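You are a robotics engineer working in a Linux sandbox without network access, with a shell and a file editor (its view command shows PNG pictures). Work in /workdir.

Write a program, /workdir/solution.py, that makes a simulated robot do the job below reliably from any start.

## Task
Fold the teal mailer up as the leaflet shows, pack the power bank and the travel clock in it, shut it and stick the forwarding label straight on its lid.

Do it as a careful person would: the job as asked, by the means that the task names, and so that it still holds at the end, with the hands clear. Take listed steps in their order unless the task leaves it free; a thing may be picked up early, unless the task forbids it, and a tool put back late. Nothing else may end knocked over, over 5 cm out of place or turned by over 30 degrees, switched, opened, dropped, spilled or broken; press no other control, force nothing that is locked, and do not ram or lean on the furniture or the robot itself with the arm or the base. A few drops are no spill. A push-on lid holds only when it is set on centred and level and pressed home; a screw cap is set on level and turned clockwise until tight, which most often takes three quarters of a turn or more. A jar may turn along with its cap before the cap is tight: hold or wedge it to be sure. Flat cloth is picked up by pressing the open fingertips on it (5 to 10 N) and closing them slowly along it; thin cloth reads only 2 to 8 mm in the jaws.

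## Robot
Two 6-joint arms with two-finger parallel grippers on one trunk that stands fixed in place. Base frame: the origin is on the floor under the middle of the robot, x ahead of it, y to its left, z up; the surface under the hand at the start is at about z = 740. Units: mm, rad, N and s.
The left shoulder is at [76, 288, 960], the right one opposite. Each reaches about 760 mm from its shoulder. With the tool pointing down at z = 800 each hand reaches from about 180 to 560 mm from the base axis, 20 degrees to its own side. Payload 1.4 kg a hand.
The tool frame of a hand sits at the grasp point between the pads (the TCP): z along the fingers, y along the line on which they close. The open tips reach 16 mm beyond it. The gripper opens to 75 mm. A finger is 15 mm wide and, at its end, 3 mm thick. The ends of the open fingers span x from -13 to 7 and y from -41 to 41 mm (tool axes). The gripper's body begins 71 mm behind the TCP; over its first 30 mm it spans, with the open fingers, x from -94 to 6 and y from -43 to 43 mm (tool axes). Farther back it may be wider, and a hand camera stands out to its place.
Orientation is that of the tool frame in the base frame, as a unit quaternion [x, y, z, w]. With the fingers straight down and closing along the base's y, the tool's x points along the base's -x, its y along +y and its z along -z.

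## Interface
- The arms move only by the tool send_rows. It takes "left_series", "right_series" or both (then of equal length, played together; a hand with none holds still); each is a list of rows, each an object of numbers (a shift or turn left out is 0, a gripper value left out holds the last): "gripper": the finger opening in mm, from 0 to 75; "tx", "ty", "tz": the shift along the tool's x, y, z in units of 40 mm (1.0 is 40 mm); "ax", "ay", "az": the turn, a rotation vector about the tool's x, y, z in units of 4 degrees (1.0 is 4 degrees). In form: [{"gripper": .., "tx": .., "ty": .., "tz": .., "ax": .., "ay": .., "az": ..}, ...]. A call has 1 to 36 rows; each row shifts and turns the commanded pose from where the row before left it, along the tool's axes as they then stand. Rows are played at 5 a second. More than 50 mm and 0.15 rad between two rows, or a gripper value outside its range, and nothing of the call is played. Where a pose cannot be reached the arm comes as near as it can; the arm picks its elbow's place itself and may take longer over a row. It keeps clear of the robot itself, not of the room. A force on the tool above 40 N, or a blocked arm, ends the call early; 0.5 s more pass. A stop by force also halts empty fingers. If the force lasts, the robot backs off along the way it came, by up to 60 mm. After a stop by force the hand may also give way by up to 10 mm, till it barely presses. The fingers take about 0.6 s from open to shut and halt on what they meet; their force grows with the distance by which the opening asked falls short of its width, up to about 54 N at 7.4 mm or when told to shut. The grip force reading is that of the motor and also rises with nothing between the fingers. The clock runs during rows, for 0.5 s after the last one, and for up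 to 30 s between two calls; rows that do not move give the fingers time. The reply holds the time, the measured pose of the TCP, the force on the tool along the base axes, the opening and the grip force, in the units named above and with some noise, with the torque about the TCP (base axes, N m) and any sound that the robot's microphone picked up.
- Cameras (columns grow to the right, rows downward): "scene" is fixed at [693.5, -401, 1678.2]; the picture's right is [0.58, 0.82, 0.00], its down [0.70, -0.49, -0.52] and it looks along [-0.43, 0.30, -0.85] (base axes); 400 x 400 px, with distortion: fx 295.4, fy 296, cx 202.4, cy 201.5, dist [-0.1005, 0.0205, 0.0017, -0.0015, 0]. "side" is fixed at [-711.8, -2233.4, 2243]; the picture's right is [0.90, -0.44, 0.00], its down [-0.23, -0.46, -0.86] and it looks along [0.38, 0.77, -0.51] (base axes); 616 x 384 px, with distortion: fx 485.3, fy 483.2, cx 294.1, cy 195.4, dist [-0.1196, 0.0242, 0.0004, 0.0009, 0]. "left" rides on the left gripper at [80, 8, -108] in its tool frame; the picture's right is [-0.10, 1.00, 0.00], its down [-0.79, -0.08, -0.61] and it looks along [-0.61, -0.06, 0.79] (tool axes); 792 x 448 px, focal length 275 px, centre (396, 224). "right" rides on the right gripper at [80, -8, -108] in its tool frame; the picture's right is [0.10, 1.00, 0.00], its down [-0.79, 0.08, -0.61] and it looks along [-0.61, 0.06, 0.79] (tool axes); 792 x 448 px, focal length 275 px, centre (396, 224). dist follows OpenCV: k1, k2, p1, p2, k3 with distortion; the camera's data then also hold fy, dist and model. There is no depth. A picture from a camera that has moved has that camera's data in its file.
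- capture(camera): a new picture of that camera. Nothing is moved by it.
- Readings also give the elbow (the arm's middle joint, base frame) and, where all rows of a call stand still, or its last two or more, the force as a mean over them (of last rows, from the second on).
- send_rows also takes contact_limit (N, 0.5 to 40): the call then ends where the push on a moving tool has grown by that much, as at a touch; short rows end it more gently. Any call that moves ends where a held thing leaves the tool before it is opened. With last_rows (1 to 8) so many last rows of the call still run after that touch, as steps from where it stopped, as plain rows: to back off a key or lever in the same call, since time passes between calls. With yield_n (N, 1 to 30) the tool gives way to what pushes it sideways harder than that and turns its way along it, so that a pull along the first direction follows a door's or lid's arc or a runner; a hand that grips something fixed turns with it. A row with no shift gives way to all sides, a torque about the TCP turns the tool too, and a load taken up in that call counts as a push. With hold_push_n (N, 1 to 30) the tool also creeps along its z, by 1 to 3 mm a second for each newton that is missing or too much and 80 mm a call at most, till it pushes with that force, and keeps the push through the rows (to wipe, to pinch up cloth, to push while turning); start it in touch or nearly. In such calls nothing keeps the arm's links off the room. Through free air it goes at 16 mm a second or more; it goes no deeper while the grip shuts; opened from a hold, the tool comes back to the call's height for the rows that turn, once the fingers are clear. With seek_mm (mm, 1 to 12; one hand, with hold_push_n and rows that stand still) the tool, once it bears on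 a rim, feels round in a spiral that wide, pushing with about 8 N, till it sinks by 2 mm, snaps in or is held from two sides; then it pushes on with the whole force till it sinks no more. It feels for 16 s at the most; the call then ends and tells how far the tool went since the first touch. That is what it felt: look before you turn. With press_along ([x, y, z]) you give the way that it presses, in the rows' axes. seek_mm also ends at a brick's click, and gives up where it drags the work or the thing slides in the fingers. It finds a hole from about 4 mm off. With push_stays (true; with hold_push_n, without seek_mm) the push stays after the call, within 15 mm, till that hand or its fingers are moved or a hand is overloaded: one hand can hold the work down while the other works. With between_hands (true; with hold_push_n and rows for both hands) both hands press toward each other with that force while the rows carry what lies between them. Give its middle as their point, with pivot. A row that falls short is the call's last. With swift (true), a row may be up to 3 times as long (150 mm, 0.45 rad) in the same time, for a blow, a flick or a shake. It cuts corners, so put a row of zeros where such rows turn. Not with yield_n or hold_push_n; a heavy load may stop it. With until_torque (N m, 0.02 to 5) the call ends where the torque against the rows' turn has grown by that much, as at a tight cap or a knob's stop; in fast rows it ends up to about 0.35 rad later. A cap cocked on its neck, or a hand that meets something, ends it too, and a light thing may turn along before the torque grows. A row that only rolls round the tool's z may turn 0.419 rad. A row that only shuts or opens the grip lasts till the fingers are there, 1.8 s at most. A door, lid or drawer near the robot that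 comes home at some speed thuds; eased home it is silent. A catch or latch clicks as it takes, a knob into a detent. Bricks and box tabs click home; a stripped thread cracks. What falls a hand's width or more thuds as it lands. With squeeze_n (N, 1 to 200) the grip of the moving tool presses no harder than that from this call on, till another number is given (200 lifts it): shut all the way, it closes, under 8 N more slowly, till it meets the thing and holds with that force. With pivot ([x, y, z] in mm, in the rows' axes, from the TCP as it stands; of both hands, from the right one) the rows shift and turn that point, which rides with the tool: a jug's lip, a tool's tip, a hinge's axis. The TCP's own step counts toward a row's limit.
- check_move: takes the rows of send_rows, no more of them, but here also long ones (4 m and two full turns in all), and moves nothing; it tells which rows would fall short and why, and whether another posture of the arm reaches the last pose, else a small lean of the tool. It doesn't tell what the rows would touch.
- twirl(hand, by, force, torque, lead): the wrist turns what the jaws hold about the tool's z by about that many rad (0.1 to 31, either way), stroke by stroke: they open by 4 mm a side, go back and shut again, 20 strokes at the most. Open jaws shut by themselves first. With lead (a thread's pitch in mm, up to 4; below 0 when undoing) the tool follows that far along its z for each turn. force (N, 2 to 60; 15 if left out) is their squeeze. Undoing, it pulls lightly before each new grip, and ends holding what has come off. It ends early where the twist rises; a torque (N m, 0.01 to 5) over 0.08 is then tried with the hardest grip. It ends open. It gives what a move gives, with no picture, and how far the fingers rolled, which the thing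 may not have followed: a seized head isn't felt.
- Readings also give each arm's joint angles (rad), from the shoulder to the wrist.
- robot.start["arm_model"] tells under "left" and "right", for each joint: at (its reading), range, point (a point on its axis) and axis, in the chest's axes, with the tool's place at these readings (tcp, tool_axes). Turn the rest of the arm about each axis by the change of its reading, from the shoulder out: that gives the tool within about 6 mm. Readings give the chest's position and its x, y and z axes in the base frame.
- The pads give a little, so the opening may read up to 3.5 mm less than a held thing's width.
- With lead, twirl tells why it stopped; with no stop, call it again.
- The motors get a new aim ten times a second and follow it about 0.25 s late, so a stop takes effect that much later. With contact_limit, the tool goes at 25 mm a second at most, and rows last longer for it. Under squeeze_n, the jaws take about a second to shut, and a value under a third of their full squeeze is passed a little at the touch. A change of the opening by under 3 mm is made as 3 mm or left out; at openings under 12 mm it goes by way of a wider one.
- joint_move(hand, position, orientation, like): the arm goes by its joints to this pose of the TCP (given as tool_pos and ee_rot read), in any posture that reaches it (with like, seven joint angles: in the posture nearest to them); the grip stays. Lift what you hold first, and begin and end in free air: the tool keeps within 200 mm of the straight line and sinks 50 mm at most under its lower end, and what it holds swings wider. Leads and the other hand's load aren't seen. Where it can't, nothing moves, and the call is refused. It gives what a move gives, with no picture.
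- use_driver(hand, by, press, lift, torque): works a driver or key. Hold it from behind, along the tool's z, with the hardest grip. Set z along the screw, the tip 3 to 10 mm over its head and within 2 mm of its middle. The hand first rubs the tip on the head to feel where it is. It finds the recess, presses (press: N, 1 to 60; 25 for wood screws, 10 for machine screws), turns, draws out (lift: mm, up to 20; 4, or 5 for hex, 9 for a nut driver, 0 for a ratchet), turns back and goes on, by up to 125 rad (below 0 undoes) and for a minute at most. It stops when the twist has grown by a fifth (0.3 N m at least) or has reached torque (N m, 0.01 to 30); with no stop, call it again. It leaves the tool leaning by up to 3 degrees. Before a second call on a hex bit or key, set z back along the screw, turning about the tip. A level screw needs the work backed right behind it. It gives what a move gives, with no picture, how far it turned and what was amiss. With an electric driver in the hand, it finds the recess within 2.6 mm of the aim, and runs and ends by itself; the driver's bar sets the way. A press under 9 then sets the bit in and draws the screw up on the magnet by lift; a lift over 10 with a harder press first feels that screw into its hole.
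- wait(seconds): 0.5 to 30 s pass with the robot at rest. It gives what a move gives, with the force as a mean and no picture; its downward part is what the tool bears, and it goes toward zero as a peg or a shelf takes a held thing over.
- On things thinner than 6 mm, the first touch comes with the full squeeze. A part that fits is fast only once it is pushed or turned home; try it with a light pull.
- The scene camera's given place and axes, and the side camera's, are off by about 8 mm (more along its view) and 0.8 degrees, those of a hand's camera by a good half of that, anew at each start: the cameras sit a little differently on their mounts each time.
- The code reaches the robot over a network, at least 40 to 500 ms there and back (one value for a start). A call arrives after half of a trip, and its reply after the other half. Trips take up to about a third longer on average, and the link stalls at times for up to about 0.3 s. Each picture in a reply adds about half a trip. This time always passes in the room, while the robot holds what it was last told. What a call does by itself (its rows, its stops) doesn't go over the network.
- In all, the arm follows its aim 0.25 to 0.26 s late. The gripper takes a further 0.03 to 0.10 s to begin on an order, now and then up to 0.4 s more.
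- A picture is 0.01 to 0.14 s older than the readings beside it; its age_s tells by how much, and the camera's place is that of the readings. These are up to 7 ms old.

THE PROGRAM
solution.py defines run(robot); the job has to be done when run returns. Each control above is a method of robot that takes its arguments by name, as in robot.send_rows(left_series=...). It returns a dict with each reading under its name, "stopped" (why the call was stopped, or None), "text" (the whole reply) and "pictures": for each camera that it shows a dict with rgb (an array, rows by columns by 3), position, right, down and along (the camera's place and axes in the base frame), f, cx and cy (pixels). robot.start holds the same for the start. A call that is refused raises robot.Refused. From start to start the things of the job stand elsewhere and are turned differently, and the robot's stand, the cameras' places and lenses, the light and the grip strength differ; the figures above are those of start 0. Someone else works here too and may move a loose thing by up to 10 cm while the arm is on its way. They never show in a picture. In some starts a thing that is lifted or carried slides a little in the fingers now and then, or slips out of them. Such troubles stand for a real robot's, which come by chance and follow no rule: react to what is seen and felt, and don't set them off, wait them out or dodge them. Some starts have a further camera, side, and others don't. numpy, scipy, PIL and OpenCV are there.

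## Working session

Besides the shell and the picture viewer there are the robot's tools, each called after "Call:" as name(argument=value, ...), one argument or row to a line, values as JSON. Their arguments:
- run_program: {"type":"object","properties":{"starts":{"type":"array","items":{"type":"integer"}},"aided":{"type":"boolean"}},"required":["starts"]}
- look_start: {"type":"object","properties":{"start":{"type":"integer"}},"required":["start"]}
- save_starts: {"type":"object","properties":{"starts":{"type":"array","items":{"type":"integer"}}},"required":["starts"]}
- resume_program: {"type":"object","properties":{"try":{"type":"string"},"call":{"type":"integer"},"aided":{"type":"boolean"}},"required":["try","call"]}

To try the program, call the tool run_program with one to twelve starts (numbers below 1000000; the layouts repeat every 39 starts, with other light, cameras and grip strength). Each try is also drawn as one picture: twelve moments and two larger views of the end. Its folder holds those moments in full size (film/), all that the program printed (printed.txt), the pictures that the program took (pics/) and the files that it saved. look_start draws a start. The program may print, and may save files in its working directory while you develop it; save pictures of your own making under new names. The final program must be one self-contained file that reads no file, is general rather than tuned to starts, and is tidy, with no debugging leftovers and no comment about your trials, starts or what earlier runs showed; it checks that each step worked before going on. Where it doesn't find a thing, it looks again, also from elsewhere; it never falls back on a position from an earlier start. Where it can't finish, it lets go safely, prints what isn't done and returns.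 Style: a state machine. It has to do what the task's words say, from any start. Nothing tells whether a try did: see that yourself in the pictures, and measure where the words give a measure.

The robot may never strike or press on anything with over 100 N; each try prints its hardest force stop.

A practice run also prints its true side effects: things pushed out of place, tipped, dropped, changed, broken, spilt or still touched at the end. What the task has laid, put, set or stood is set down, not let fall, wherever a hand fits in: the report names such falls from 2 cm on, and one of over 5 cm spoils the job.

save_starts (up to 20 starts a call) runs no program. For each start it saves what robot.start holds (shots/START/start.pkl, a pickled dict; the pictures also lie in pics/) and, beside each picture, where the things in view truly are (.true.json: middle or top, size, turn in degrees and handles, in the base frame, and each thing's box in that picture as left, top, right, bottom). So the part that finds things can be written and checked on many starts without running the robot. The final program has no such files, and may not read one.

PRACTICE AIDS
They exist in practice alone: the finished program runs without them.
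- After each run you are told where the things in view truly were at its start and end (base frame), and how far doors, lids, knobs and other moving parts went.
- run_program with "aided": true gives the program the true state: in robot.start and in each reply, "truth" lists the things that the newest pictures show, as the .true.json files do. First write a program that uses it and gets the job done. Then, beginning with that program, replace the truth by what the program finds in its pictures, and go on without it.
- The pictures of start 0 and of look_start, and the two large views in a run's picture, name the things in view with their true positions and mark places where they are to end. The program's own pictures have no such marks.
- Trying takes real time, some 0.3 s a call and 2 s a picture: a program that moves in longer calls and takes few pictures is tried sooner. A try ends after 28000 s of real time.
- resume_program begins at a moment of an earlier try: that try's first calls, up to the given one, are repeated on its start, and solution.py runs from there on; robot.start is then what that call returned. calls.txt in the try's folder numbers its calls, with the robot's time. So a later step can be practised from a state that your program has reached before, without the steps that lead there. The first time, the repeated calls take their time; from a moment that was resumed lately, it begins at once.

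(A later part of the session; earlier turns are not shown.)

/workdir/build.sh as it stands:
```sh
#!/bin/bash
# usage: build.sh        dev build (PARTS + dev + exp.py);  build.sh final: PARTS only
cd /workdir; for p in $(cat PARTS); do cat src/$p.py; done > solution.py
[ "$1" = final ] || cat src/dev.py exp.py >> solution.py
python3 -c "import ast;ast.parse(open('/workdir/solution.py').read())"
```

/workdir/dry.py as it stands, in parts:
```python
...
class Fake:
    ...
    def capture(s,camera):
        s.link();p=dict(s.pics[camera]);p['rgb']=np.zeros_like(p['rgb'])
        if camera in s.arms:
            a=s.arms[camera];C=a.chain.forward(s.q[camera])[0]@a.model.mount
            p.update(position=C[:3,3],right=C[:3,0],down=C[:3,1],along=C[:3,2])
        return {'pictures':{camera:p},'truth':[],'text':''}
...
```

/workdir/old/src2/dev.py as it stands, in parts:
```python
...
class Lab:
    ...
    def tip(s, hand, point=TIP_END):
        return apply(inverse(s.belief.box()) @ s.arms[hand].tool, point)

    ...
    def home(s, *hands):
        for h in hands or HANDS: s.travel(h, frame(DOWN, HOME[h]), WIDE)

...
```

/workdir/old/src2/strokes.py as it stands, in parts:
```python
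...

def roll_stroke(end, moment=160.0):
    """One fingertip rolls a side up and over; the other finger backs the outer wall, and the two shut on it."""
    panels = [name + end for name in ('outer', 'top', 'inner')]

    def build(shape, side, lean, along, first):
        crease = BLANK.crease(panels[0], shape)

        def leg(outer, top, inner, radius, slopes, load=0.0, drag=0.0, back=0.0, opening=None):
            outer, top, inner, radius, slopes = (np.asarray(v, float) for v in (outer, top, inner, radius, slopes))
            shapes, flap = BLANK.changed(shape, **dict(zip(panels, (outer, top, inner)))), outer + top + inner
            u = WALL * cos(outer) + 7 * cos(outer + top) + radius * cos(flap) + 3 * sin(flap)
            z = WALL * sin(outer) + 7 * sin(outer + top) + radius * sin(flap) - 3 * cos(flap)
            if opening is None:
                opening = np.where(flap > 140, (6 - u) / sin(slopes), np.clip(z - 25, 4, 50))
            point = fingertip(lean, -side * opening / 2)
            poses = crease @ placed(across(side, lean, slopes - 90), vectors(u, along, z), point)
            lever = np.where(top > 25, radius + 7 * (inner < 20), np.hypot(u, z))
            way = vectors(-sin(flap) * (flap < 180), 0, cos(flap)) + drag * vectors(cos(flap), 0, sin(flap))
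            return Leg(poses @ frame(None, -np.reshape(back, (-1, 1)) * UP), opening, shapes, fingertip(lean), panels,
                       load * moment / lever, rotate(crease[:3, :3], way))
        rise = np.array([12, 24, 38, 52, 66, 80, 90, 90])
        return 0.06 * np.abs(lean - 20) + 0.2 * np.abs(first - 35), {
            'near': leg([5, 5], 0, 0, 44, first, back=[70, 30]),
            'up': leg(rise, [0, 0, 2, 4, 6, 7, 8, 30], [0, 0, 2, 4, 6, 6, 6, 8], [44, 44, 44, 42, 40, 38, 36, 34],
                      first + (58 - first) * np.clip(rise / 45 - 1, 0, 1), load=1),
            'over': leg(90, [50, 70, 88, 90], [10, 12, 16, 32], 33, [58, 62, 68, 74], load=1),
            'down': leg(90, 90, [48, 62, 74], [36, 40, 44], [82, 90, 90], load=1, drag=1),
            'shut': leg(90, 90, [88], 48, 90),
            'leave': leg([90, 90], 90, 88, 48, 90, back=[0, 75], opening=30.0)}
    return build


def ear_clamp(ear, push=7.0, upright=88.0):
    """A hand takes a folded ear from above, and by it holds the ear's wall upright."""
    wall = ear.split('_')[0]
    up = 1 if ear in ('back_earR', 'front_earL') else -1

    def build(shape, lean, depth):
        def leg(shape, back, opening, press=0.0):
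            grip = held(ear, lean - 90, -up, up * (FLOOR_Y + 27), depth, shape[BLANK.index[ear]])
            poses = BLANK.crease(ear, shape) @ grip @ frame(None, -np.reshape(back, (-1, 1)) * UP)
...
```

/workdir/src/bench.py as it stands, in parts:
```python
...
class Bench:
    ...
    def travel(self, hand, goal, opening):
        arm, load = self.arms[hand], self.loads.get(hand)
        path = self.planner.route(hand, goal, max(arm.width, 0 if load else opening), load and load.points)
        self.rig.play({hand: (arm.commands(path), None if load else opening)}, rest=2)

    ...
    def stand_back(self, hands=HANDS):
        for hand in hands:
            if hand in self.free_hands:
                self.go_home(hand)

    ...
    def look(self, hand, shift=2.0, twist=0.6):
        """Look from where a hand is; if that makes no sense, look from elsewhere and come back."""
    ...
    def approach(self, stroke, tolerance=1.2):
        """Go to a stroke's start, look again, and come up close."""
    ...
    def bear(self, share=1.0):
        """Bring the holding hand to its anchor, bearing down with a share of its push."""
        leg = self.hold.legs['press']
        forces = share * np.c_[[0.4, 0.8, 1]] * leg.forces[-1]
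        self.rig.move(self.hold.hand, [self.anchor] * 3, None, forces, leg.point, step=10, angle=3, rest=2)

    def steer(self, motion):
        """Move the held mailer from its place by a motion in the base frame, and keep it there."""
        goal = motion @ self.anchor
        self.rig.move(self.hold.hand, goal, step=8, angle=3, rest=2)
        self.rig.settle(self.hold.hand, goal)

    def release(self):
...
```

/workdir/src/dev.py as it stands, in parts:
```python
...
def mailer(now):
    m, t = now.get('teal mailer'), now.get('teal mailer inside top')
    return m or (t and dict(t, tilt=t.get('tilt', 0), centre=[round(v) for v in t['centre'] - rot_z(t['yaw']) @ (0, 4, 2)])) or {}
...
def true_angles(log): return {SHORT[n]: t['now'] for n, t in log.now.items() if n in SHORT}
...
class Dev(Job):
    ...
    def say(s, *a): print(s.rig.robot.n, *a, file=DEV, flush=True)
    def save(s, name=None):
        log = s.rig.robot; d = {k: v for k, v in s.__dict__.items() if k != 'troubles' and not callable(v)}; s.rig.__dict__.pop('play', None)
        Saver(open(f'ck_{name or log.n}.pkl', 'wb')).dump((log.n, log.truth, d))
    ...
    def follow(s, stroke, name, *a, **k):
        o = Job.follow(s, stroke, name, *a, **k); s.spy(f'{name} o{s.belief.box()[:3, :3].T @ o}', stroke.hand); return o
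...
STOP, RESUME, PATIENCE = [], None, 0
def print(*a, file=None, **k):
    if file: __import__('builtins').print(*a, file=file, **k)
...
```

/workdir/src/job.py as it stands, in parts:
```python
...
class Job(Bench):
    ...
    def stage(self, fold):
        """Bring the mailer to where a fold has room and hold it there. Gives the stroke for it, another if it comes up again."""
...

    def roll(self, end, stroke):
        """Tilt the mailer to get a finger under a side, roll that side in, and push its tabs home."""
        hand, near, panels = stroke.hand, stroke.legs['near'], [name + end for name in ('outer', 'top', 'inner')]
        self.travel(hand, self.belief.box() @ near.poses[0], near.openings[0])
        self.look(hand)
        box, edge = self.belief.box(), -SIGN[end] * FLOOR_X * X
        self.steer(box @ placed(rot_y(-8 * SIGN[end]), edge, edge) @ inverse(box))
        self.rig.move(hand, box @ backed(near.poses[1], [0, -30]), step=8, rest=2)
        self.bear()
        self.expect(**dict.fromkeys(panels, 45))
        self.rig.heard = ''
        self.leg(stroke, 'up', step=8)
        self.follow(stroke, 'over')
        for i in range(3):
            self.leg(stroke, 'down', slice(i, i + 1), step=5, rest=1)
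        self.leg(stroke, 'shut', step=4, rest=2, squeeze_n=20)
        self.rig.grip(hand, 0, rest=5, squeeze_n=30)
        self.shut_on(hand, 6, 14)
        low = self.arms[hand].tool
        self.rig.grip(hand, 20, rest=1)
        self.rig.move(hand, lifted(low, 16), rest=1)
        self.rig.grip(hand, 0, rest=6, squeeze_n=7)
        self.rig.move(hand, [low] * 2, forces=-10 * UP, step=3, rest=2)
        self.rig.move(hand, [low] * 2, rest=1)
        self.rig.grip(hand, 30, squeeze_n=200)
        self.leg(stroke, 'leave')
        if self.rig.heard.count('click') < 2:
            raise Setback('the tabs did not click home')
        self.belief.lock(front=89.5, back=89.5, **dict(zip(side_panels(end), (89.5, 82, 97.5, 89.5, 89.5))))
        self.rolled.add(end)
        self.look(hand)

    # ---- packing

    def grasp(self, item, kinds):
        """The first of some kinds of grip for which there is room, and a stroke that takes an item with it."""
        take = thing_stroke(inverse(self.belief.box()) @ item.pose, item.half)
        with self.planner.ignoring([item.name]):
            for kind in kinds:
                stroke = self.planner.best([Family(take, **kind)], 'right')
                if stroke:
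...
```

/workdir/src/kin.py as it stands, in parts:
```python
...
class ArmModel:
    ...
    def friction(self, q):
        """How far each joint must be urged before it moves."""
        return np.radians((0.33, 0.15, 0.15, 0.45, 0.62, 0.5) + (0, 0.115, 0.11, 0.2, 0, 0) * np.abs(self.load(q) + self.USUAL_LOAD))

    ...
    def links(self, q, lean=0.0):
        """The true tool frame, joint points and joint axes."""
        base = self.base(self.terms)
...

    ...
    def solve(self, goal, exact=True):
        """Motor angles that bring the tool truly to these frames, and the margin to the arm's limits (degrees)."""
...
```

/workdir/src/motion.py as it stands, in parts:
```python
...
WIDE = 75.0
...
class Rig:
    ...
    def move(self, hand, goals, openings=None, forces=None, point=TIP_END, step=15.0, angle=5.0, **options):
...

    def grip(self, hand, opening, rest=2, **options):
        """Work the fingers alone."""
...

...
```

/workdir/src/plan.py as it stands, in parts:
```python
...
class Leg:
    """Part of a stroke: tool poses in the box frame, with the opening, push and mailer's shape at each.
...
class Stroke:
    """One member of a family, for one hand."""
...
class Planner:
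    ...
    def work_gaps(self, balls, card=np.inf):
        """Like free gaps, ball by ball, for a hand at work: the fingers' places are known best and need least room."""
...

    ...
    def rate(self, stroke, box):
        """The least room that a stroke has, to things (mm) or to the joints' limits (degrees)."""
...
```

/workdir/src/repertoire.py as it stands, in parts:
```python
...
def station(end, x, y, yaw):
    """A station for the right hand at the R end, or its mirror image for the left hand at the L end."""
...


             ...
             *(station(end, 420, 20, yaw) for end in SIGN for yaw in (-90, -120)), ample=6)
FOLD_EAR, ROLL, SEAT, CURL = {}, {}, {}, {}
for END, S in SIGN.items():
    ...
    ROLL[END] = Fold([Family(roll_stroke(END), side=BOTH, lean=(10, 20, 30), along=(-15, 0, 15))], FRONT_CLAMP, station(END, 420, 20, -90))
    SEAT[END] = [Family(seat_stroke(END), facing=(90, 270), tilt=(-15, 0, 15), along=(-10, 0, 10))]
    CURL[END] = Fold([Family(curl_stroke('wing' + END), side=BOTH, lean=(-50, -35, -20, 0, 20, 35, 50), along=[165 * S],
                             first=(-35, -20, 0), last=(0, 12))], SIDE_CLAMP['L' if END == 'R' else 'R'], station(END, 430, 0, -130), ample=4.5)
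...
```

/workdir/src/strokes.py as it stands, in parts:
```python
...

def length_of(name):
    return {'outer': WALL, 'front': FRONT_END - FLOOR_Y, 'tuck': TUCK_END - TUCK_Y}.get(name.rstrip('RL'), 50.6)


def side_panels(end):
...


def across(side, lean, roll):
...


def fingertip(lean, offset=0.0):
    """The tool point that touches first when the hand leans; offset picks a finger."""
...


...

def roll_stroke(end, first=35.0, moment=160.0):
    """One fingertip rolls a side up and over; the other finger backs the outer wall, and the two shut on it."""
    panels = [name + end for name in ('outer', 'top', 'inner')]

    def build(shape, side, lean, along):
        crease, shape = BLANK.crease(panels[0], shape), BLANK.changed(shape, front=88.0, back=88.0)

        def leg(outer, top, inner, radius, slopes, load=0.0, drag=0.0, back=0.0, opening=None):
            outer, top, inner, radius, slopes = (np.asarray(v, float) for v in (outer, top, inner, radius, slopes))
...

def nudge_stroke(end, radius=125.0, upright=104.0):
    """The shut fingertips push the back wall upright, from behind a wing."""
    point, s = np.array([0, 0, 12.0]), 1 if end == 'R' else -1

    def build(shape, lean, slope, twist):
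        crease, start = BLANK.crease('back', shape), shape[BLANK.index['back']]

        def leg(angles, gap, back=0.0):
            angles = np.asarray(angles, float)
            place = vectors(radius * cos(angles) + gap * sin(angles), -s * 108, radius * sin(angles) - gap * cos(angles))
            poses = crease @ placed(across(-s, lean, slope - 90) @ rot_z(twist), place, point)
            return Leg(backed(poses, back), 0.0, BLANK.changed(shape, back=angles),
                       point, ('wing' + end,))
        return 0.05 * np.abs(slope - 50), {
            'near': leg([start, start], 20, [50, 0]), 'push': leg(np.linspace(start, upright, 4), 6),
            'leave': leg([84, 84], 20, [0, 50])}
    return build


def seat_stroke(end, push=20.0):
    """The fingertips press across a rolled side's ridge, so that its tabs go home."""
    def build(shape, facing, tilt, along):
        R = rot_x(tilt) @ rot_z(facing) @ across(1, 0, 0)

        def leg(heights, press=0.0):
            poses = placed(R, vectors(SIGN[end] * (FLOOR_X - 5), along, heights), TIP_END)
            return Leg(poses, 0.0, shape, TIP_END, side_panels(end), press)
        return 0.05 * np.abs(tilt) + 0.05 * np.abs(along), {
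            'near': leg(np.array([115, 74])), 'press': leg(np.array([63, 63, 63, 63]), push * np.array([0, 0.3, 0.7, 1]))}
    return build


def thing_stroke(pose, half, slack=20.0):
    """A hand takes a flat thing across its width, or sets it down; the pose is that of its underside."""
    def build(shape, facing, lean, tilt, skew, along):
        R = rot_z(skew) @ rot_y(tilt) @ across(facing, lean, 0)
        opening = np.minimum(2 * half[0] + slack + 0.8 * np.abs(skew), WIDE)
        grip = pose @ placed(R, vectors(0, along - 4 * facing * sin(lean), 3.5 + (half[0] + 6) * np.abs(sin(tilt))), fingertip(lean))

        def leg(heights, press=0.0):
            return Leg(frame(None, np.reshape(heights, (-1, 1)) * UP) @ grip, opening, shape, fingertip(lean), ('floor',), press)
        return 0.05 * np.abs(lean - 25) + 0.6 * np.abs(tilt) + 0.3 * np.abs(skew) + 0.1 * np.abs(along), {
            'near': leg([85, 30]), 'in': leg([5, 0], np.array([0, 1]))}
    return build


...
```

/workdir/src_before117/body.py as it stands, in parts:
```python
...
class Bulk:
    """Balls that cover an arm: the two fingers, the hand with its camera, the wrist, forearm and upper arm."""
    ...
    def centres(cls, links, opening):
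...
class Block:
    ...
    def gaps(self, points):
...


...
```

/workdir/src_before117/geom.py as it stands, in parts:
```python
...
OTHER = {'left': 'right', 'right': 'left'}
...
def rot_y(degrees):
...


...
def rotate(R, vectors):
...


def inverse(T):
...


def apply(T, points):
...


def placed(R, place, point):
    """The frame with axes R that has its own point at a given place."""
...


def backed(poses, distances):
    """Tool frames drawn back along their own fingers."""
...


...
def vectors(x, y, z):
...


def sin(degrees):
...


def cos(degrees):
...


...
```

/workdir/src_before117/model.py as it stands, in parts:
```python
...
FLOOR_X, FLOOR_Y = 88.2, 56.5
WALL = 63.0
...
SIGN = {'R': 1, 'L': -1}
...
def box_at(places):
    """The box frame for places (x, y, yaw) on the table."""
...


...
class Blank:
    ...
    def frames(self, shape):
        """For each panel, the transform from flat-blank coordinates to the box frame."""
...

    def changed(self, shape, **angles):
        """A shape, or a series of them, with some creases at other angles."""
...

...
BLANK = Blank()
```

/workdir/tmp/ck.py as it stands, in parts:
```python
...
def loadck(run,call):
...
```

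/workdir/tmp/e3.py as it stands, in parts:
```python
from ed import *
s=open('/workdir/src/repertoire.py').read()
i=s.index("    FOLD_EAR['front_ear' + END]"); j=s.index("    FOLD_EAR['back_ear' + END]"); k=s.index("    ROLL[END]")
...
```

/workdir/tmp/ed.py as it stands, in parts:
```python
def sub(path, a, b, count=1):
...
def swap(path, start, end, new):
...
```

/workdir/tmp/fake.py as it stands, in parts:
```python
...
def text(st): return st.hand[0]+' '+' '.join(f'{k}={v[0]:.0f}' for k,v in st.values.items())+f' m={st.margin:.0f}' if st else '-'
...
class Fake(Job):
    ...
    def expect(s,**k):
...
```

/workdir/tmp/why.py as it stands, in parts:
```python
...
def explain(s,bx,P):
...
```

```bash
cd /workdir && cat tmp/ed.py && python3 - <<'E'
import sys; sys.path.insert(0,'tmp')
from ed import *
swap('strokes','def roll_stroke(','def nudge_stroke(','''def roll_stroke(end, moment=160.0):
    """One fingertip rolls a side up and over while the other backs its outer wall.

    Then the two shut on it and the hand rocks inward, which drags the inner wall down till its tabs go home.
    """
    panels = side_panels(end)[:3]

    def build(shape, side, lean, along):
        crease, shape = BLANK.crease(panels[0], shape), BLANK.changed(shape, front=88.0, back=88.0)
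        start = [shape[BLANK.index[name]] for name in panels]

        def leg(angles, load=0.0, drag=0.0, gap=3.0, back=0.0):
            outer, top, inner = np.minimum(np.maximum(angles, start), (90, 90, 180)).T
            inner = np.minimum(inner, 254 - outer - top)
            flap = outer + top + inner
            radius = np.interp(flap, [42, 104, 150, 215, 254], [44, 36, 33, 33, 44])
            slopes = np.interp(flap, [50, 100, 150, 205, 242], [35, 58, 58, 70, 90])
            u = WALL * cos(outer) + 7 * cos(outer + top) + radius * cos(flap) + gap * sin(flap)
            z = WALL * sin(outer) + 7 * sin(outer + top) + radius * sin(flap) - gap * cos(flap)
            backing = (3 + gap - u * sin(outer) + z * cos(outer)) / cos(outer - slopes)
            opening = np.where(flap > 140, np.minimum(backing, WIDE), np.clip(z - 25, 4, 50))
            poses = crease @ placed(across(side, lean, slopes - 90), vectors(u, along, z), fingertip(lean, -side * opening / 2))
            lever = np.where(top > 25, radius + 7 * (inner < 20), np.hypot(u, z))
            way = vectors(-sin(flap) * (flap < 180), 0, cos(flap)) + drag * vectors(cos(flap), 0, sin(flap))
            return Leg(backed(poses, back), opening, BLANK.changed(shape, **dict(zip(panels, (outer, top, inner)))),
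                       fingertip(lean), panels, load * moment / lever, rotate(crease[:3, :3], way))

        def rock(angles, opening, press=0.0, back=0.0):
            middle, astride = vectors(-3.5, 0, 40), placed(across(side, lean, 0), vectors(-3.5, along, 16), fingertip(lean))
            poses = crease @ placed(rot_y(-np.array(angles, float)), middle, middle) @ astride
            part = Leg(backed(poses, back), opening, BLANK.changed(shape, **dict.fromkeys(panels, 90.0)), fingertip(lean), panels, press)
            part.alone = True
            return part
        return 0.06 * np.abs(lean - 20), {
            'near': leg([(5, 0, 0)] * 2, gap=3 + 9 * (sum(start) > LYING), back=[70, 30]),
            'up': leg([(12, 0, 0), (24, 0, 0), (38, 2, 2), (52, 4, 4), (66, 6, 6), (80, 7, 6), (90, 8, 6), (90, 30, 8)], load=1),
            'over': leg([(90, 50, 10), (90, 70, 12), (90, 88, 16), (90, 90, 32)], load=1),
            'down': leg([(90, 90, 48), (90, 90, 62), (90, 90, 74)], load=1, drag=1),
            'wide': rock([10], 28.0), 'level': rock([0], 0.0, 10.0), 'seat': rock([6, 12, 18], 0.0, 14.0),
            'loose': rock([0], 22.0), 'leave': rock([0, 0], 30.0, back=[0, 75])}
    return build


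''')
swap('strokes','def seat_stroke(','def thing_stroke(','')
sub('strokes','def length_of(name):','LYING = 25.0\n\n\ndef length_of(name):')
sub('repertoire',"FOLD_EAR, ROLL, SEAT, CURL = {}, {}, {}, {}","FOLD_EAR, ROLL, CURL = {}, {}, {}")
swap('repertoire',"    SEAT[END]","    CURL[END]","")
swap('job','    def roll(self, end','    # ---- packing','''    def roll(self, end, stroke):
        """Get a finger under a side, tilting the mailer if that side lies flat, and roll it in."""
        hand, near, panels = stroke.hand, stroke.legs['near'], side_panels(end)[:3]
        if sum(map(self.belief.angle, panels)) > LYING:
            self.approach(stroke)
        else:
            self.travel(hand, self.belief.box() @ near.poses[0], near.openings[0])
            self.look(hand)
            box, edge = self.belief.box(), -SIGN[end] * FLOOR_X * X
            self.steer(box @ placed(rot_y(-8 * SIGN[end]), edge, edge) @ inverse(box))
            self.rig.move(hand, box @ backed(near.poses[1], [0, -30]), step=8, rest=2)
            self.bear()
        self.expect(**dict(zip(panels, (50, 20, 5))))
        self.leg(stroke, 'up', step=8)
        self.expect(**dict(zip(panels, (50, 50, 55))))
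        self.follow(stroke, 'over')
        for i in range(3):
            self.leg(stroke, 'down', slice(i, i + 1), step=5, rest=1)
        self.release()
        self.stand_back([OTHER[hand]])
        self.seat(stroke)
        self.leg(stroke, 'leave', squeeze_n=200)

    def seat(self, stroke):
        pass

''')
E
cat > exp.py <<'E'
import re as _re
S=int(_re.findall(r'start(\d+)',os.getcwd())[0])
RESUME={64:'118_start64/ck_416',57:'118_start57/ck_379',50:'118_start50/ck_390',69:'118_start69/ck_449'}[S]; RESUME=f'/workdir/runs/{RESUME}.pkl'
STOP=[]; Dev.SPY=False; PATIENCE=6
def sp(s,tag,hand,end):
    log=s.rig.robot; log.capture(camera='scene'); t=true_angles(log); m=mailer(log.now); a=s.arms[hand]; T=inverse(s.belief.box())@a.tool; sg=SIGN[end]
    y=T[:3,1]*np.sign(T[0,1])*sg; tip=apply(T,fingertip(30))
    s.say(f"{tag:6} w{a.width:.1f} sl{90+np.degrees(np.arcsin(y[2])):.0f} x{sg*tip[0]:.0f} z{tip[2]:.0f} F{s.belief.box()[:3,:3].T@a.force}",m.get('centre'),m.get('tilt'),[t.get(n) for n in side_panels(end)+['front','back']])
def seat(s,stroke):
    h=stroke.hand; end='L' if 'L' not in s.rolled else 'R'; s.save('seat'); sp(s,'start',h,end)
    s.leg(stroke,'wide',step=5,angle=4,rest=1); sp(s,'wide',h,end)
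    s.rig.grip(h,0,rest=4,squeeze_n=30); sp(s,'pinch',h,end)
    s.leg(stroke,'level',angle=2.5,rest=3); sp(s,'level',h,end)
    for k in range(2):
        for i in range(3):
            s.leg(stroke,'seat',slice(i,i+1),angle=2.5,rest=2); sp(s,'seat',h,end)
        s.leg(stroke,'level',angle=4,rest=1); sp(s,'level',h,end)
        s.leg(stroke,'loose',rest=2); sp(s,'loose',h,end)
        if s.rig.heard.count('click')>=2: break
        s.rig.grip(h,0,rest=5,squeeze_n=30); sp(s,'pinch',h,end)
Dev.seat=seat
def trial(s):
    end='L' if 'L' not in s.rolled else 'R'; s.rig.heard=''
    st=s.stage(ROLL[end]); s.roll(end,st); sp(s,'left',st.hand,end)
E
./build.sh
```

```text
def sub(path, a, b, count=1):
    path='/workdir/src/'+path+'.py'; s = open(path).read(); assert a in s, (path, a); open(path, 'w').write(s.replace(a, b, count))
def swap(path, start, end, new):
    path='/workdir/src/'+path+'.py'; s = open(path).read(); i=s.index(start); j=s.index(end,i+len(start)) if end else len(s); open(path,'w').write(s[:i]+new+s[j:])
```

Call:
resume_program(
  try="118_start57",
  call=379,
  aided=true,
)

```text
start 57: the program ran to its end; ended at 852 s after 0 calls; force stops 0; side effects: parcel front is still touched; picture: runs/119_start57/film.png
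truly, at the start (base frame, mm): teal mailer middle [365.0, 21.0, 741.0], turned -35.0 degrees; power bank middle [504.0, -402.0, 748.0], turned -60.0 degrees; teal mailer inside top [367.0, 24.0, 743.0], turned -35.0 degrees; travel clock middle [326.0, -241.0, 749.0], turned -143.0 degrees; forwarding label middle [293.0, 383.0, 815.0], turned -120.0 degrees; teal mailer left outer wall middle [266.0, 89.0, 741.0], turned to -0.0 degrees (shut 90.0, open 0.0); teal mailer left back ear middle [324.0, 155.0, 741.0], turned to 0.0 degrees (shut 90.0, open 0.0); teal mailer left wall top middle [237.0, 109.0, 741.0], turned to 0.0 degrees (shut 90.0, open 0.0); teal mailer back wall middle [415.0, 94.0, 741.0], turned to -0.0 degrees (shut 90.0, open 0.0); teal mailer right front ear middle [406.0, -113.0, 741.0], turned to -0.0 degrees (shut 90.0, open 0.0); teal mailer left inner wall middle [209.0, 129.0, 741.0], turned to 0.0 degrees (shut 90.0, open 0.0); teal mailer left front ear middle [225.0, 12.0, 741.0], turned to -0.0 degrees (shut 90.0, open 0.0); teal mailer front wall middle [315.0, -51.0, 741.0], turned to 0.0 degrees (shut 90.0, open 0.0); teal mailer left lid wing middle [382.0, 222.0, 741.0], turned to 0.0 degrees (shut 90.0, open 0.0); teal mailer lid middle [464.0, 165.0, 741.0], turned to 0.0 degrees (shut 90.0, open 0.0); teal mailer right back ear middle [505.0, 30.0, 741.0], turned to 0.0 degrees (shut 90.0, open 0.0)
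truly, at the end (base frame, mm): teal mailer middle [424.0, -4.0, 741.0], turned -72.0 degrees; power bank middle [504.0, -402.0, 748.0], turned -60.0 degrees; teal mailer inside top [428.0, -3.0, 743.0], turned -72.0 degrees; travel clock middle [307.0, -515.0, 749.0], turned -113.0 degrees; forwarding label middle [293.0, 383.0, 815.0], turned -120.0 degrees; teal mailer front wall middle [370.0, -22.0, 773.0], turned to 88.7 degrees (shut 90.0, open 0.0); teal mailer left front ear middle [367.0, 68.0, 772.0], turned to 86.2 degrees (shut 90.0, open 0.0); teal mailer left lid wing middle [447.0, 109.0, 860.0], turned to 1.5 degrees (shut 90.0, open 0.0); teal mailer left back ear middle [427.0, 89.0, 772.0], turned to 83.0 degrees (shut 90.0, open 0.0); teal mailer left outer wall middle [387.0, 110.0, 742.0], turned to 0.2 degrees (shut 90.0, open 0.0); teal mailer back wall middle [479.0, 14.0, 773.0], turned to 88.5 degrees (shut 90.0, open 0.0); teal mailer right front ear middle [420.0, -94.0, 772.0], turned to 91.5 degrees (shut 90.0, open 0.0); teal mailer lid middle [480.0, 14.0, 859.0], turned to 1.5 degrees (shut 90.0, open 0.0); teal mailer left wall top middle [376.0, 143.0, 742.0], turned to 0.7 degrees (shut 90.0, open 0.0); teal mailer right back ear middle [483.0, -79.0, 772.0], turned to 80.1 degrees (shut 90.0, open 0.0); teal mailer left inner wall middle [365.0, 175.0, 743.0], turned to 0.7 degrees (shut 90.0, open 0.0)
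truly, parts that move: teal mailer left outer wall turns from 90 (shut) to 0 (open) degrees: -0 at the start, -0 to 1.5 on the way, 0.2 at the end; teal mailer left back ear turns from 90 (shut) to 0 (open) degrees: 0 at the start, -13.3 to 161.7 on the way, 83 at the end; teal mailer left wall top turns from 90 (shut) to 0 (open) degrees: 0 at the start, -0.1 to 1.3 on the way, 0.7 at the end; teal mailer back wall turns from 90 (shut) to 0 (open) degrees: -0 at the start, -3.7 to 148.1 on the way, 88.5 at the end; teal mailer right front ear turns from 90 (shut) to 0 (open) degrees: -0 at the start, -53 to 172 on the way, 91.5 at the end; teal mailer left inner wall turns from 90 (shut) to 0 (open) degrees: 0 at the start, 0 to 1 on the way, 0.7 at the end; teal mailer left front ear turns from 90 (shut) to 0 (open) degrees: -0 at the start, -52.9 to 167.5 on the way, 86.2 at the end; teal mailer front wall turns from 90 (shut) to 0 (open) degrees: 0 at the start, 0 to 154.9 on the way, 88.7 at the end
```

```bash
cd /workdir; d=$(ls -d runs/* | tail -1); echo $d; tail -30 $d/dev.txt | cut -c1-220
```

```text
runs/119_start57
Traceback (most recent call last):
  File "solution.py", line 2958, in run
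    trial(job); job.say('end', f'cpu {time.process_time():.0f} clock {job.rig.robot.clock:.0f}')
  File "solution.py", line 2983, in trial
    st=s.stage(ROLL[end]); s.roll(end,st); sp(s,'left',st.hand,end)
  File "solution.py", line 2320, in stage
    place, work, hold = self.site(fold)
  File "solution.py", line 2303, in site
    place, work, hold = self.planner.station(fold, self.hold)
  File "solution.py", line 1418, in station
    raise Setback('there is no place with room for the next fold')
<run_path>.Setback: there is no place with room for the next fold
```

```bash
cd /workdir/tmp && cat why.py && cat > w1.py <<'E'
from ck import *
j=loadck('118_start57',379); j.planner.failures=Counter()
for a in j.arms.values(): a.friction=a.model.friction(a.q)
P=j.planner
def legs(st,box):
    arm=j.arms[st.hand]; out=''
    for name,leg in st.legs.items():
        q,spare=arm.model.solve(box@leg.poses,exact=False); balls=Bulk.centres(arm.model.links(q),leg.openings)
        card=BLANK.gaps(box@BLANK.frames(leg.shape),balls)-Bulk.RADII; card[:,leg.touches,:Bulk.FINGERS]=np.inf
        w=P.work_gaps(balls,card.min(1)); k=np.unravel_index(w.argmin(),w.shape); pn=BLANK.names[card[k[0],:,k[1]].argmin()]
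        out+=f' {name}: j{spare.min():.0f} g{w.min():.0f}({k[1]},{pn})'
    return out
box=box_at((420,-20,-90))
for row in range(len(ROLL['L'].works[0].rows)):
    st=Stroke(ROLL['L'].works[0],row,'left',j.belief.shape)
    if st.values['side'][0]==1: print(text(P.rate(st,box)),legs(st,box))
E
python3 w1.py; cat ../src/body.py
```

```text
from ck import *
def nm(i): return ('finger%d'%(i%18) if i<36 else 'palm%d'%(i-36) if i<len(Bulk.HAND) else 'arm%d'%(i-len(Bulk.HAND)))
def explain(s,bx,P):
    arm=P.arms[s.hand]; out=[]
    for n,leg in s.legs.items():
        base=frame(None,leg.raised*UP)@bx
        q,spare=arm.model.solve(base@leg.poses,exact=False);balls=Bulk.centres(arm.model.links(q),leg.openings)
        urged=q+arm.model.strain(q,rotate(bx[:3,:3],leg.forces),leg.point)
        card=(BLANK.gaps(base@BLANK.frames(leg.shape),balls)-Bulk.RADII+2)*Bulk.CARE;card[:,leg.touches,:Bulk.FINGERS]=np.inf
        room=P.work_gaps(balls);i=np.unravel_index(card.argmin(),card.shape);j=np.unravel_index(room.argmin(),room.shape)
        jt=np.minimum(q-arm.chain.limits[:,0],arm.chain.limits[:,1]-q)[spare.argmin()].argmin()
        out+=[(spare.min(),f'{n} spare j{jt}@{spare.argmin()}'),(arm.model.spare(urged).min()+4,n+' urged'),(card.min(),f'{n} card@{i[0]} {BLANK.names[i[1]]} {nm(i[2])}'),(room.min(),f'{n} room@{j[0]} {nm(j[1])}'),(P.body_gap(Bulk.centres(arm.chain.forward(urged),leg.openings)).min(),n+' body')]
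    out.append((s.gap_to(P.arms[OTHER[s.hand]].balls)-7,'other'))
    return '; '.join(f'{v:.0f} {t}' for v,t in sorted(out)[:3])
def why(j,fams,hand,k=4,place=None,shape=None):
    P=j.planner; bx=j.belief.box() if place is None else box_at(place); shape=j.belief.shape if shape is None else shape; out=[]
    for fam in fams:
        cost,poses=fam.outline(shape); spare=P.arms[hand].model.solve(bx@poses,exact=False)[1].min(1)
        for r in np.argsort(-spare)[:400]:
            s=P.rate(Stroke(fam,r,hand,shape),bx); s.alone=s.margin; s.margin=min(s.margin,s.gap_to(P.arms[OTHER[hand]].balls)-7 if place is None else 99); out.append(s)
    for s in sorted(out,key=lambda s:-s.margin)[:k]: print('  ',text(s),'|',explain(s,bx,P))
if __name__=='__main__':
    for run,call,fams,hand in (('115_start44',196,FOLD_EAR['back_earR'].works,'right'),('115_start46',331,FOLD_BACK.works,'right'),('115_start49',378,NUDGE['L'],'left')):
        j=loadck(run,call); print(run,j.belief.place,text(j.hold),{k:round(j.belief.angle(k)) for k in BLANK.names if abs(j.belief.angle(k))>3}); why(j,fams,hand)
l side=1 lean=10 along=-15 m=-32  near: j26 g-4(47,innerL) up: j26 g-5(32,wingL) over: j53 g-17(32,wingL) down: j37 g-31(60,tuck) wide: j29 g-31(60,tuck) level: j40 g-31(60,tuck) seat: j20 g-32(60,tuck) loose: j40 g-31(60,tuck) leave: j34 g-31(60,tuck)
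l side=1 lean=10 along=0 m=-28  near: j26 g-14(47,innerL) up: j26 g1(59,innerL) over: j56 g-11(36,wingL) down: j43 g-26(61,tuck) wide: j35 g-27(61,tuck) level: j46 g-26(61,tuck) seat: j25 g-28(61,tuck) loose: j46 g-26(61,tuck) leave: j36 g-26(61,tuck)
l side=1 lean=10 along=15 m=-34  near: j26 g-14(47,innerL) up: j26 g7(59,innerL) over: j56 g-9(13,wingL) down: j46 g-33(61,tuck) wide: j39 g-32(61,tuck) level: j49 g-34(61,tuck) seat: j31 g-33(61,tuck) loose: j49 g-34(61,tuck) leave: j37 g-34(61,tuck)
l side=1 lean=20 along=-15 m=-28  near: j25 g-15(47,innerL) up: j28 g9(57,innerL) over: j61 g-16(36,wingL) down: j56 g-28(61,tuck) wide: j47 g-28(61,tuck) level: j59 g-28(61,tuck) seat: j38 g-28(61,tuck) loose: j59 g-28(61,tuck) leave: j50 g-28(61,tuck)
l side=1 lean=20 along=0 m=-16  near: j25 g-16(17,wingL) up: j28 g10(47,innerL) over: j59 g-7(13,wingL) down: j59 g-12(61,tuck) wide: j52 g-12(61,tuck) level: j62 g-13(61,tuck) seat: j43 g-12(61,tuck) loose: j62 g-13(61,tuck) leave: j51 g-13(61,tuck)
l side=1 lean=20 along=15 m=-16  near: j24 g-16(17,wingL) up: j28 g-3(47,innerL) over: j55 g12(38,wingL) down: j60 g4(61,tuck) wide: j53 g4(61,tuck) level: j63 g-10(2,front_earL) seat: j45 g-15(9,front_earL) loose: j63 g3(61,tuck) leave: j52 g3(61,tuck)
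l side=1 lean=30 along=-15 m=-16  near: j26 g-16(16,wingL) up: j32 g7(49,innerL) over: j52 g-2(13,wingL) down: j65 g-3(13,wingL) wide: j58 g-3(31,lid) level: j67 g-12(5,back_earL) seat: j52 g-12(5,back_earL) loose: j67 g-3(13,wingL) leave: j64 g-3(13,wingL)
l side=1 lean=30 along=0 m=-16  near: j26 g-16(16,wingL) up: j32 g-1(47,innerL) over: j48 g19(13,wingL) down: j61 g12(9,front_earL) wide: j58 g15(12,front_earL) level: j64 g-10(6,front_earL) seat: j51 g-15(9,front_earL) loose: j64 g13(4,back_earL) leave: j61 g18(38,wingL)
l side=1 lean=30 along=15 m=-16  near: j25 g-16(16,front_earL) up: j32 g-14(47,innerL) over: j44 g20(1,front_earL) down: j58 g13(5,front_earL) wide: j57 g2(35,front) level: j61 g-10(4,front_earL) seat: j51 g-13(9,front_earL) loose: j61 g7(35,front) leave: j58 g7(35,front)


# ---------------------------------------------------------------- the arms' bulk, as balls

class Bulk:
    """Balls that cover an arm: the two fingers, the hand with its camera, the wrist, forearm and upper arm."""
    FINGER = np.array([(-2, 1.5, 13, 3), (3, 1.5, 13, 3), (-8, 3, 4, 4.5), (2, 3, 4, 4.5), (-17, 4, -7, 6), (-7, 4, -7, 6),
                       (3, 4, -7, 6), (-28, 6, -21, 8), (-13, 6, -21, 8), (3, 6, -21, 8), (-42, 8, -37, 10),
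                       (-20, 8, -37, 10), (3, 9, -37, 11), (-80, 10, -55, 12), (-58, 10, -52, 13), (-36, 10, -54, 13),
                       (-15, 10, -54, 13), (4, 10, -54, 13)])
    PALM = np.array([(x, y, -77, 17) for x in (-82, -55, -30, -6) for y in (-30, 0, 30)]
                    + [(-44, 0, z, 31) for z in (-105, -130, -155, -180)] + [(-83, 0, -98, 16)]
                    + [(x, 0, -123, 6) for x in (-5, 8, 21, 34, 47, 60)] + [(83, 0, -120, 21)])
    HAND = np.r_[FINGER, FINGER * (1, -1, 1, 1), PALM]
    FINGERS = 2 * len(FINGER)
    SPREAD = np.r_[np.repeat([0.5, -0.5], len(FINGER)), np.zeros(len(PALM))][:, None] * Y
    RADII = np.r_[HAND[:, 3], 36, 38, 32, 38, 38, np.full(7, 36), np.full(5, 48)]
    LOWER = len(RADII) - 12
    AT_WORK = np.r_[np.maximum(0, 16 + 0.17 * (HAND[:, 2] - 16)), np.zeros(len(RADII) - len(HAND))]
    CARE = 1 + AT_WORK / 9
    LARGE = np.flatnonzero(RADII >= 6)

    @classmethod
    def centres(cls, links, opening):
        T, points, axes = links
        local = cls.HAND[:, :3] + np.asarray(opening, float)[..., None, None] * cls.SPREAD
        shoulder, elbow, knuckle, motor = (points[..., [i], :] for i in (1, 2, 3, 4))
        wrist, hinge = apply(T, WRIST)[..., None, :], axes[..., [3], :]
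        crook = elbow + 60 * unit(cross(hinge, elbow - knuckle) + 0.245 * (knuckle - elbow))
        return np.concatenate([
            local @ np.swapaxes(T[..., :3, :3], -1, -2) + T[..., None, :3, 3],
            wrist + np.c_[[45, 72]] * unit(motor - wrist), (knuckle + motor) / 2, knuckle + np.c_[[15, -15]] * hinge,
            crook + np.c_[np.linspace(0, 0.86, 7)] * (knuckle - crook),
            shoulder + np.c_[np.linspace(0.2, 1, 5)] * (elbow - shoulder)], -2)

    @classmethod
    def between(cls, a, b):
        """The gap from each ball of an arm (.., ball, 3) to another arm in any of its poses."""
        b = b[..., cls.LARGE, :].reshape(-1, 3)
        squared = (a ** 2).sum(-1)[..., None] + (b ** 2).sum(-1) - 2 * a @ b.T
        radii = np.resize(cls.RADII[cls.LARGE], len(b))
        return (np.sqrt(np.maximum(squared, 0)) - radii).min(-1) - cls.RADII


class Block:
    """A thing in the way, as a box with a frame and half sizes."""

    def __init__(self, pose, half):
        self.pose, self.half = pose, np.array(half, float)

    def gaps(self, points):
        return np.linalg.norm(np.maximum(np.abs(apply(inverse(self.pose), points)) - self.half, 0), axis=-1)


STAND = Block(frame(None, (0, 0, 805)), (156, 417, 45))
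```

```bash
cd /workdir && python3 - <<'E'
import sys; sys.path.insert(0,'tmp')
from ed import *
sub('strokes','''            part = Leg(backed(poses, back), opening, BLANK.changed(shape, **dict.fromkeys(panels, 90.0)), fingertip(lean), panels, press)
''','''            rolled = BLANK.changed(shape, **dict.fromkeys(panels, 90.0))
            part = Leg(backed(poses, back), opening, rolled, fingertip(lean), side_panels(end), press)
''')
E
cd tmp; cat > w1.py <<'E'
from why import *
for run,c in (('118_start57',379),('118_start64',416),('118_start83',449)):
    j=loadck(run,c); j.planner.failures=Counter(); end='R' if j.rolled else 'L'
    pl,w,h=j.planner.station(ROLL[end],j.hold); print(run,pl,text(w),text(h),explain(w,box_at(pl),j.planner))
E
python3 w1.py; cd ..; ./build.sh
```

```text
118_start57 [ 420.  -90. -102.] l side=1 lean=30 along=0 m=12 r side=1 lean=42 along=22 m=21 -76 other; 12 down card@2 front_earL finger9; 17 wide card@0 front finger17
118_start64 [420. -20. -90.] l side=1 lean=30 along=0 m=15 r side=1 lean=42 along=22 m=24 -70 other; 15 down card@2 back_earL finger4; 17 seat card@2 lid palm0
118_start83 [421.4 -53.4 -90.2] r side=-1 lean=30 along=-15 m=2 l side=-1 lean=42 along=-22 m=22 2 wide card@0 front finger17; 2 seat card@2 front finger17; 6 down card@0 wingR finger13
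```

Call:
resume_program(
  try="118_start57",
  call=379,
  aided=true,
)

```text
start 57: the program ran to its end; ended at 958 s after 59 calls; force stops 0; side effects: none; picture: runs/120_start57/film.png
truly, at the start (base frame, mm): teal mailer middle [365.0, 21.0, 741.0], turned -35.0 degrees; power bank middle [504.0, -402.0, 748.0], turned -60.0 degrees; teal mailer inside top [367.0, 24.0, 743.0], turned -35.0 degrees; travel clock middle [326.0, -241.0, 749.0], turned -143.0 degrees; forwarding label middle [293.0, 383.0, 815.0], turned -120.0 degrees; teal mailer left outer wall middle [266.0, 89.0, 741.0], turned to -0.0 degrees (shut 90.0, open 0.0); teal mailer left back ear middle [324.0, 155.0, 741.0], turned to 0.0 degrees (shut 90.0, open 0.0); teal mailer left wall top middle [237.0, 109.0, 741.0], turned to 0.0 degrees (shut 90.0, open 0.0); teal mailer back wall middle [415.0, 94.0, 741.0], turned to -0.0 degrees (shut 90.0, open 0.0); teal mailer right front ear middle [406.0, -113.0, 741.0], turned to -0.0 degrees (shut 90.0, open 0.0); teal mailer left inner wall middle [209.0, 129.0, 741.0], turned to 0.0 degrees (shut 90.0, open 0.0); teal mailer left front ear middle [225.0, 12.0, 741.0], turned to -0.0 degrees (shut 90.0, open 0.0); teal mailer front wall middle [315.0, -51.0, 741.0], turned to 0.0 degrees (shut 90.0, open 0.0); teal mailer left lid wing middle [382.0, 222.0, 741.0], turned to 0.0 degrees (shut 90.0, open 0.0); teal mailer lid middle [464.0, 165.0, 741.0], turned to 0.0 degrees (shut 90.0, open 0.0); teal mailer right back ear middle [505.0, 30.0, 741.0], turned to 0.0 degrees (shut 90.0, open 0.0)
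truly, at the end (base frame, mm): teal mailer middle [426.0, -81.0, 742.0], turned -99.0 degrees; power bank middle [504.0, -402.0, 748.0], turned -60.0 degrees; teal mailer inside top [430.0, -82.0, 743.0], turned -99.0 degrees; travel clock middle [307.0, -515.0, 749.0], turned -113.0 degrees; forwarding label middle [293.0, 383.0, 815.0], turned -120.0 degrees; teal mailer left wall top middle [439.0, 3.0, 805.0], turned to 83.9 degrees (shut 90.0, open 0.0); teal mailer left front ear middle [408.0, 8.0, 772.0], turned to 89.5 degrees (shut 90.0, open 0.0); teal mailer left inner wall middle [439.0, -1.0, 774.0], turned to 95.4 degrees (shut 90.0, open 0.0); teal mailer left outer wall middle [440.0, 6.0, 773.0], turned to 89.6 degrees (shut 90.0, open 0.0); teal mailer left back ear middle [471.0, -2.0, 772.0], turned to 89.5 degrees (shut 90.0, open 0.0); teal mailer left lid wing middle [500.0, 9.0, 860.0], turned to 1.3 degrees (shut 90.0, open 0.0); teal mailer front wall middle [370.0, -73.0, 773.0], turned to 89.7 degrees (shut 90.0, open 0.0); teal mailer lid middle [486.0, -90.0, 859.0], turned to 0.5 degrees (shut 90.0, open 0.0); teal mailer back wall middle [483.0, -90.0, 773.0], turned to 88.0 degrees (shut 90.0, open 0.0); teal mailer tuck flap middle [488.0, -90.0, 942.0], turned to 0.8 degrees (shut 90.0, open 0.0); teal mailer right front ear middle [382.0, -160.0, 772.0], turned to 90.9 degrees (shut 90.0, open 0.0)
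truly, parts that move: teal mailer left outer wall turns from 90 (shut) to 0 (open) degrees: -0 at the start, -0 to 90.4 on the way, 89.6 at the end; teal mailer left back ear turns from 90 (shut) to 0 (open) degrees: 0 at the start, 0 to 103.7 on the way, 89.5 at the end; teal mailer left wall top turns from 90 (shut) to 0 (open) degrees: 0 at the start, 0 to 98.6 on the way, 83.9 at the end; teal mailer back wall turns from 90 (shut) to 0 (open) degrees: -0 at the start, -0 to 88.5 on the way, 88 at the end; teal mailer right front ear turns from 90 (shut) to 0 (open) degrees: -0 at the start, -0 to 91.5 on the way, 90.9 at the end; teal mailer left inner wall turns from 90 (shut) to 0 (open) degrees: 0 at the start, 0 to 111.2 on the way, 95.4 at the end; teal mailer left front ear turns from 90 (shut) to 0 (open) degrees: -0 at the start, -0 to 90 on the way, 89.5 at the end; teal mailer front wall turns from 90 (shut) to 0 (open) degrees: 0 at the start, 0 to 89.7 on the way, 89.7 at the end
```

```bash
cd /workdir; d=$(ls -d runs/* | tail -1); echo $d; tail -24 $d/dev.txt | cut -c1-200
```

```text
runs/120_start57
384  carry [423.9 -17.  -73.6] [ 420.  -90. -102.] [ 417.9  -90.  -101.9]
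384  take r side=1 lean=42 along=22 m=21
389   look r 207 0.82 [ 417.1  -89.7 -102. ] d[ -4. -13.  -2.] f=90 b=85 feR=96(91) beR=82 feL=87 beL=82
396  stroke l side=1 lean=30 along=0 m=8
398   look l 291 0.87 [ 416.9  -91.1 -101.6] d[ -4. -14.  -2.] f=92(89) b=84 feR=96(91) beR=83 feL=87? beL=83
420 start  w26.5 sl90 x75 z19 F[ 1.  -0.5  3.4] [419.0, -76.0, 741.0] 0 [90.1, 98.6, 59.8, 89.6, 89.6, 89.7, 86.0]
422 wide   w27.5 sl96 x74 z21 F[-2.7 -4.3  3.2] [422.0, -78.0, 743.0] 1 [90.4, 97.0, 62.7, 90.0, 90.0, 89.7, 86.0]
424 pinch  w10.2 sl96 x74 z25 F[-2.9 -2.9  4.2] [424.0, -87.0, 744.0] 2 [90.4, 68.8, 111.2, 90.0, 90.0, 89.6, 85.8]
426 level  w8.6 sl88 x75 z19 F[ 3.3  2.6 10.4] [425.0, -87.0, 745.0] 3 [90.0, 68.9, 111.1, 89.6, 89.6, 89.6, 85.8]
428 seat   w9.1 sl93 x75 z17 F[-3.6 -7.5 18.7] [425.0, -87.0, 741.0] 0 [90.4, 72.3, 107.9, 89.9, 90.0, 89.6, 85.8]
430 seat   w10.6 sl96 x72 z17 F[-5.1 -6.7 18.3] [429.0, -92.0, 741.0] 0 [90.4, 76.9, 103.4, 90.0, 90.0, 89.6, 85.8]
   !! 431 heard: click, click
432 seat   w12.7 sl99 x67 z17 F[-5.7 -2.3 18.2] [433.0, -99.0, 741.0] 0 [90.4, 82.9, 97.5, 90.0, 90.0, 89.7, 85.8]
434 level  w8.9 sl87 x70 z17 F[2.8 1.4 6.6] [430.0, -93.0, 747.0] 4 [89.7, 82.9, 97.5, 89.5, 89.5, 89.7, 87.2]
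436 loose  w21.8 sl90 x84 z9 F[-0.9 -1.9 -1.9] [426.0, -81.0, 742.0] 0 [89.6, 83.9, 95.4, 89.5, 89.5, 89.7, 88.0]
438 left   w29.9 sl89 x82 z80 F[ 2.8  4.2 -1.2] [426.0, -81.0, 742.0] 0 [89.6, 83.9, 95.4, 89.5, 89.5, 89.7, 88.0]
438 end cpu 11 clock 958
```

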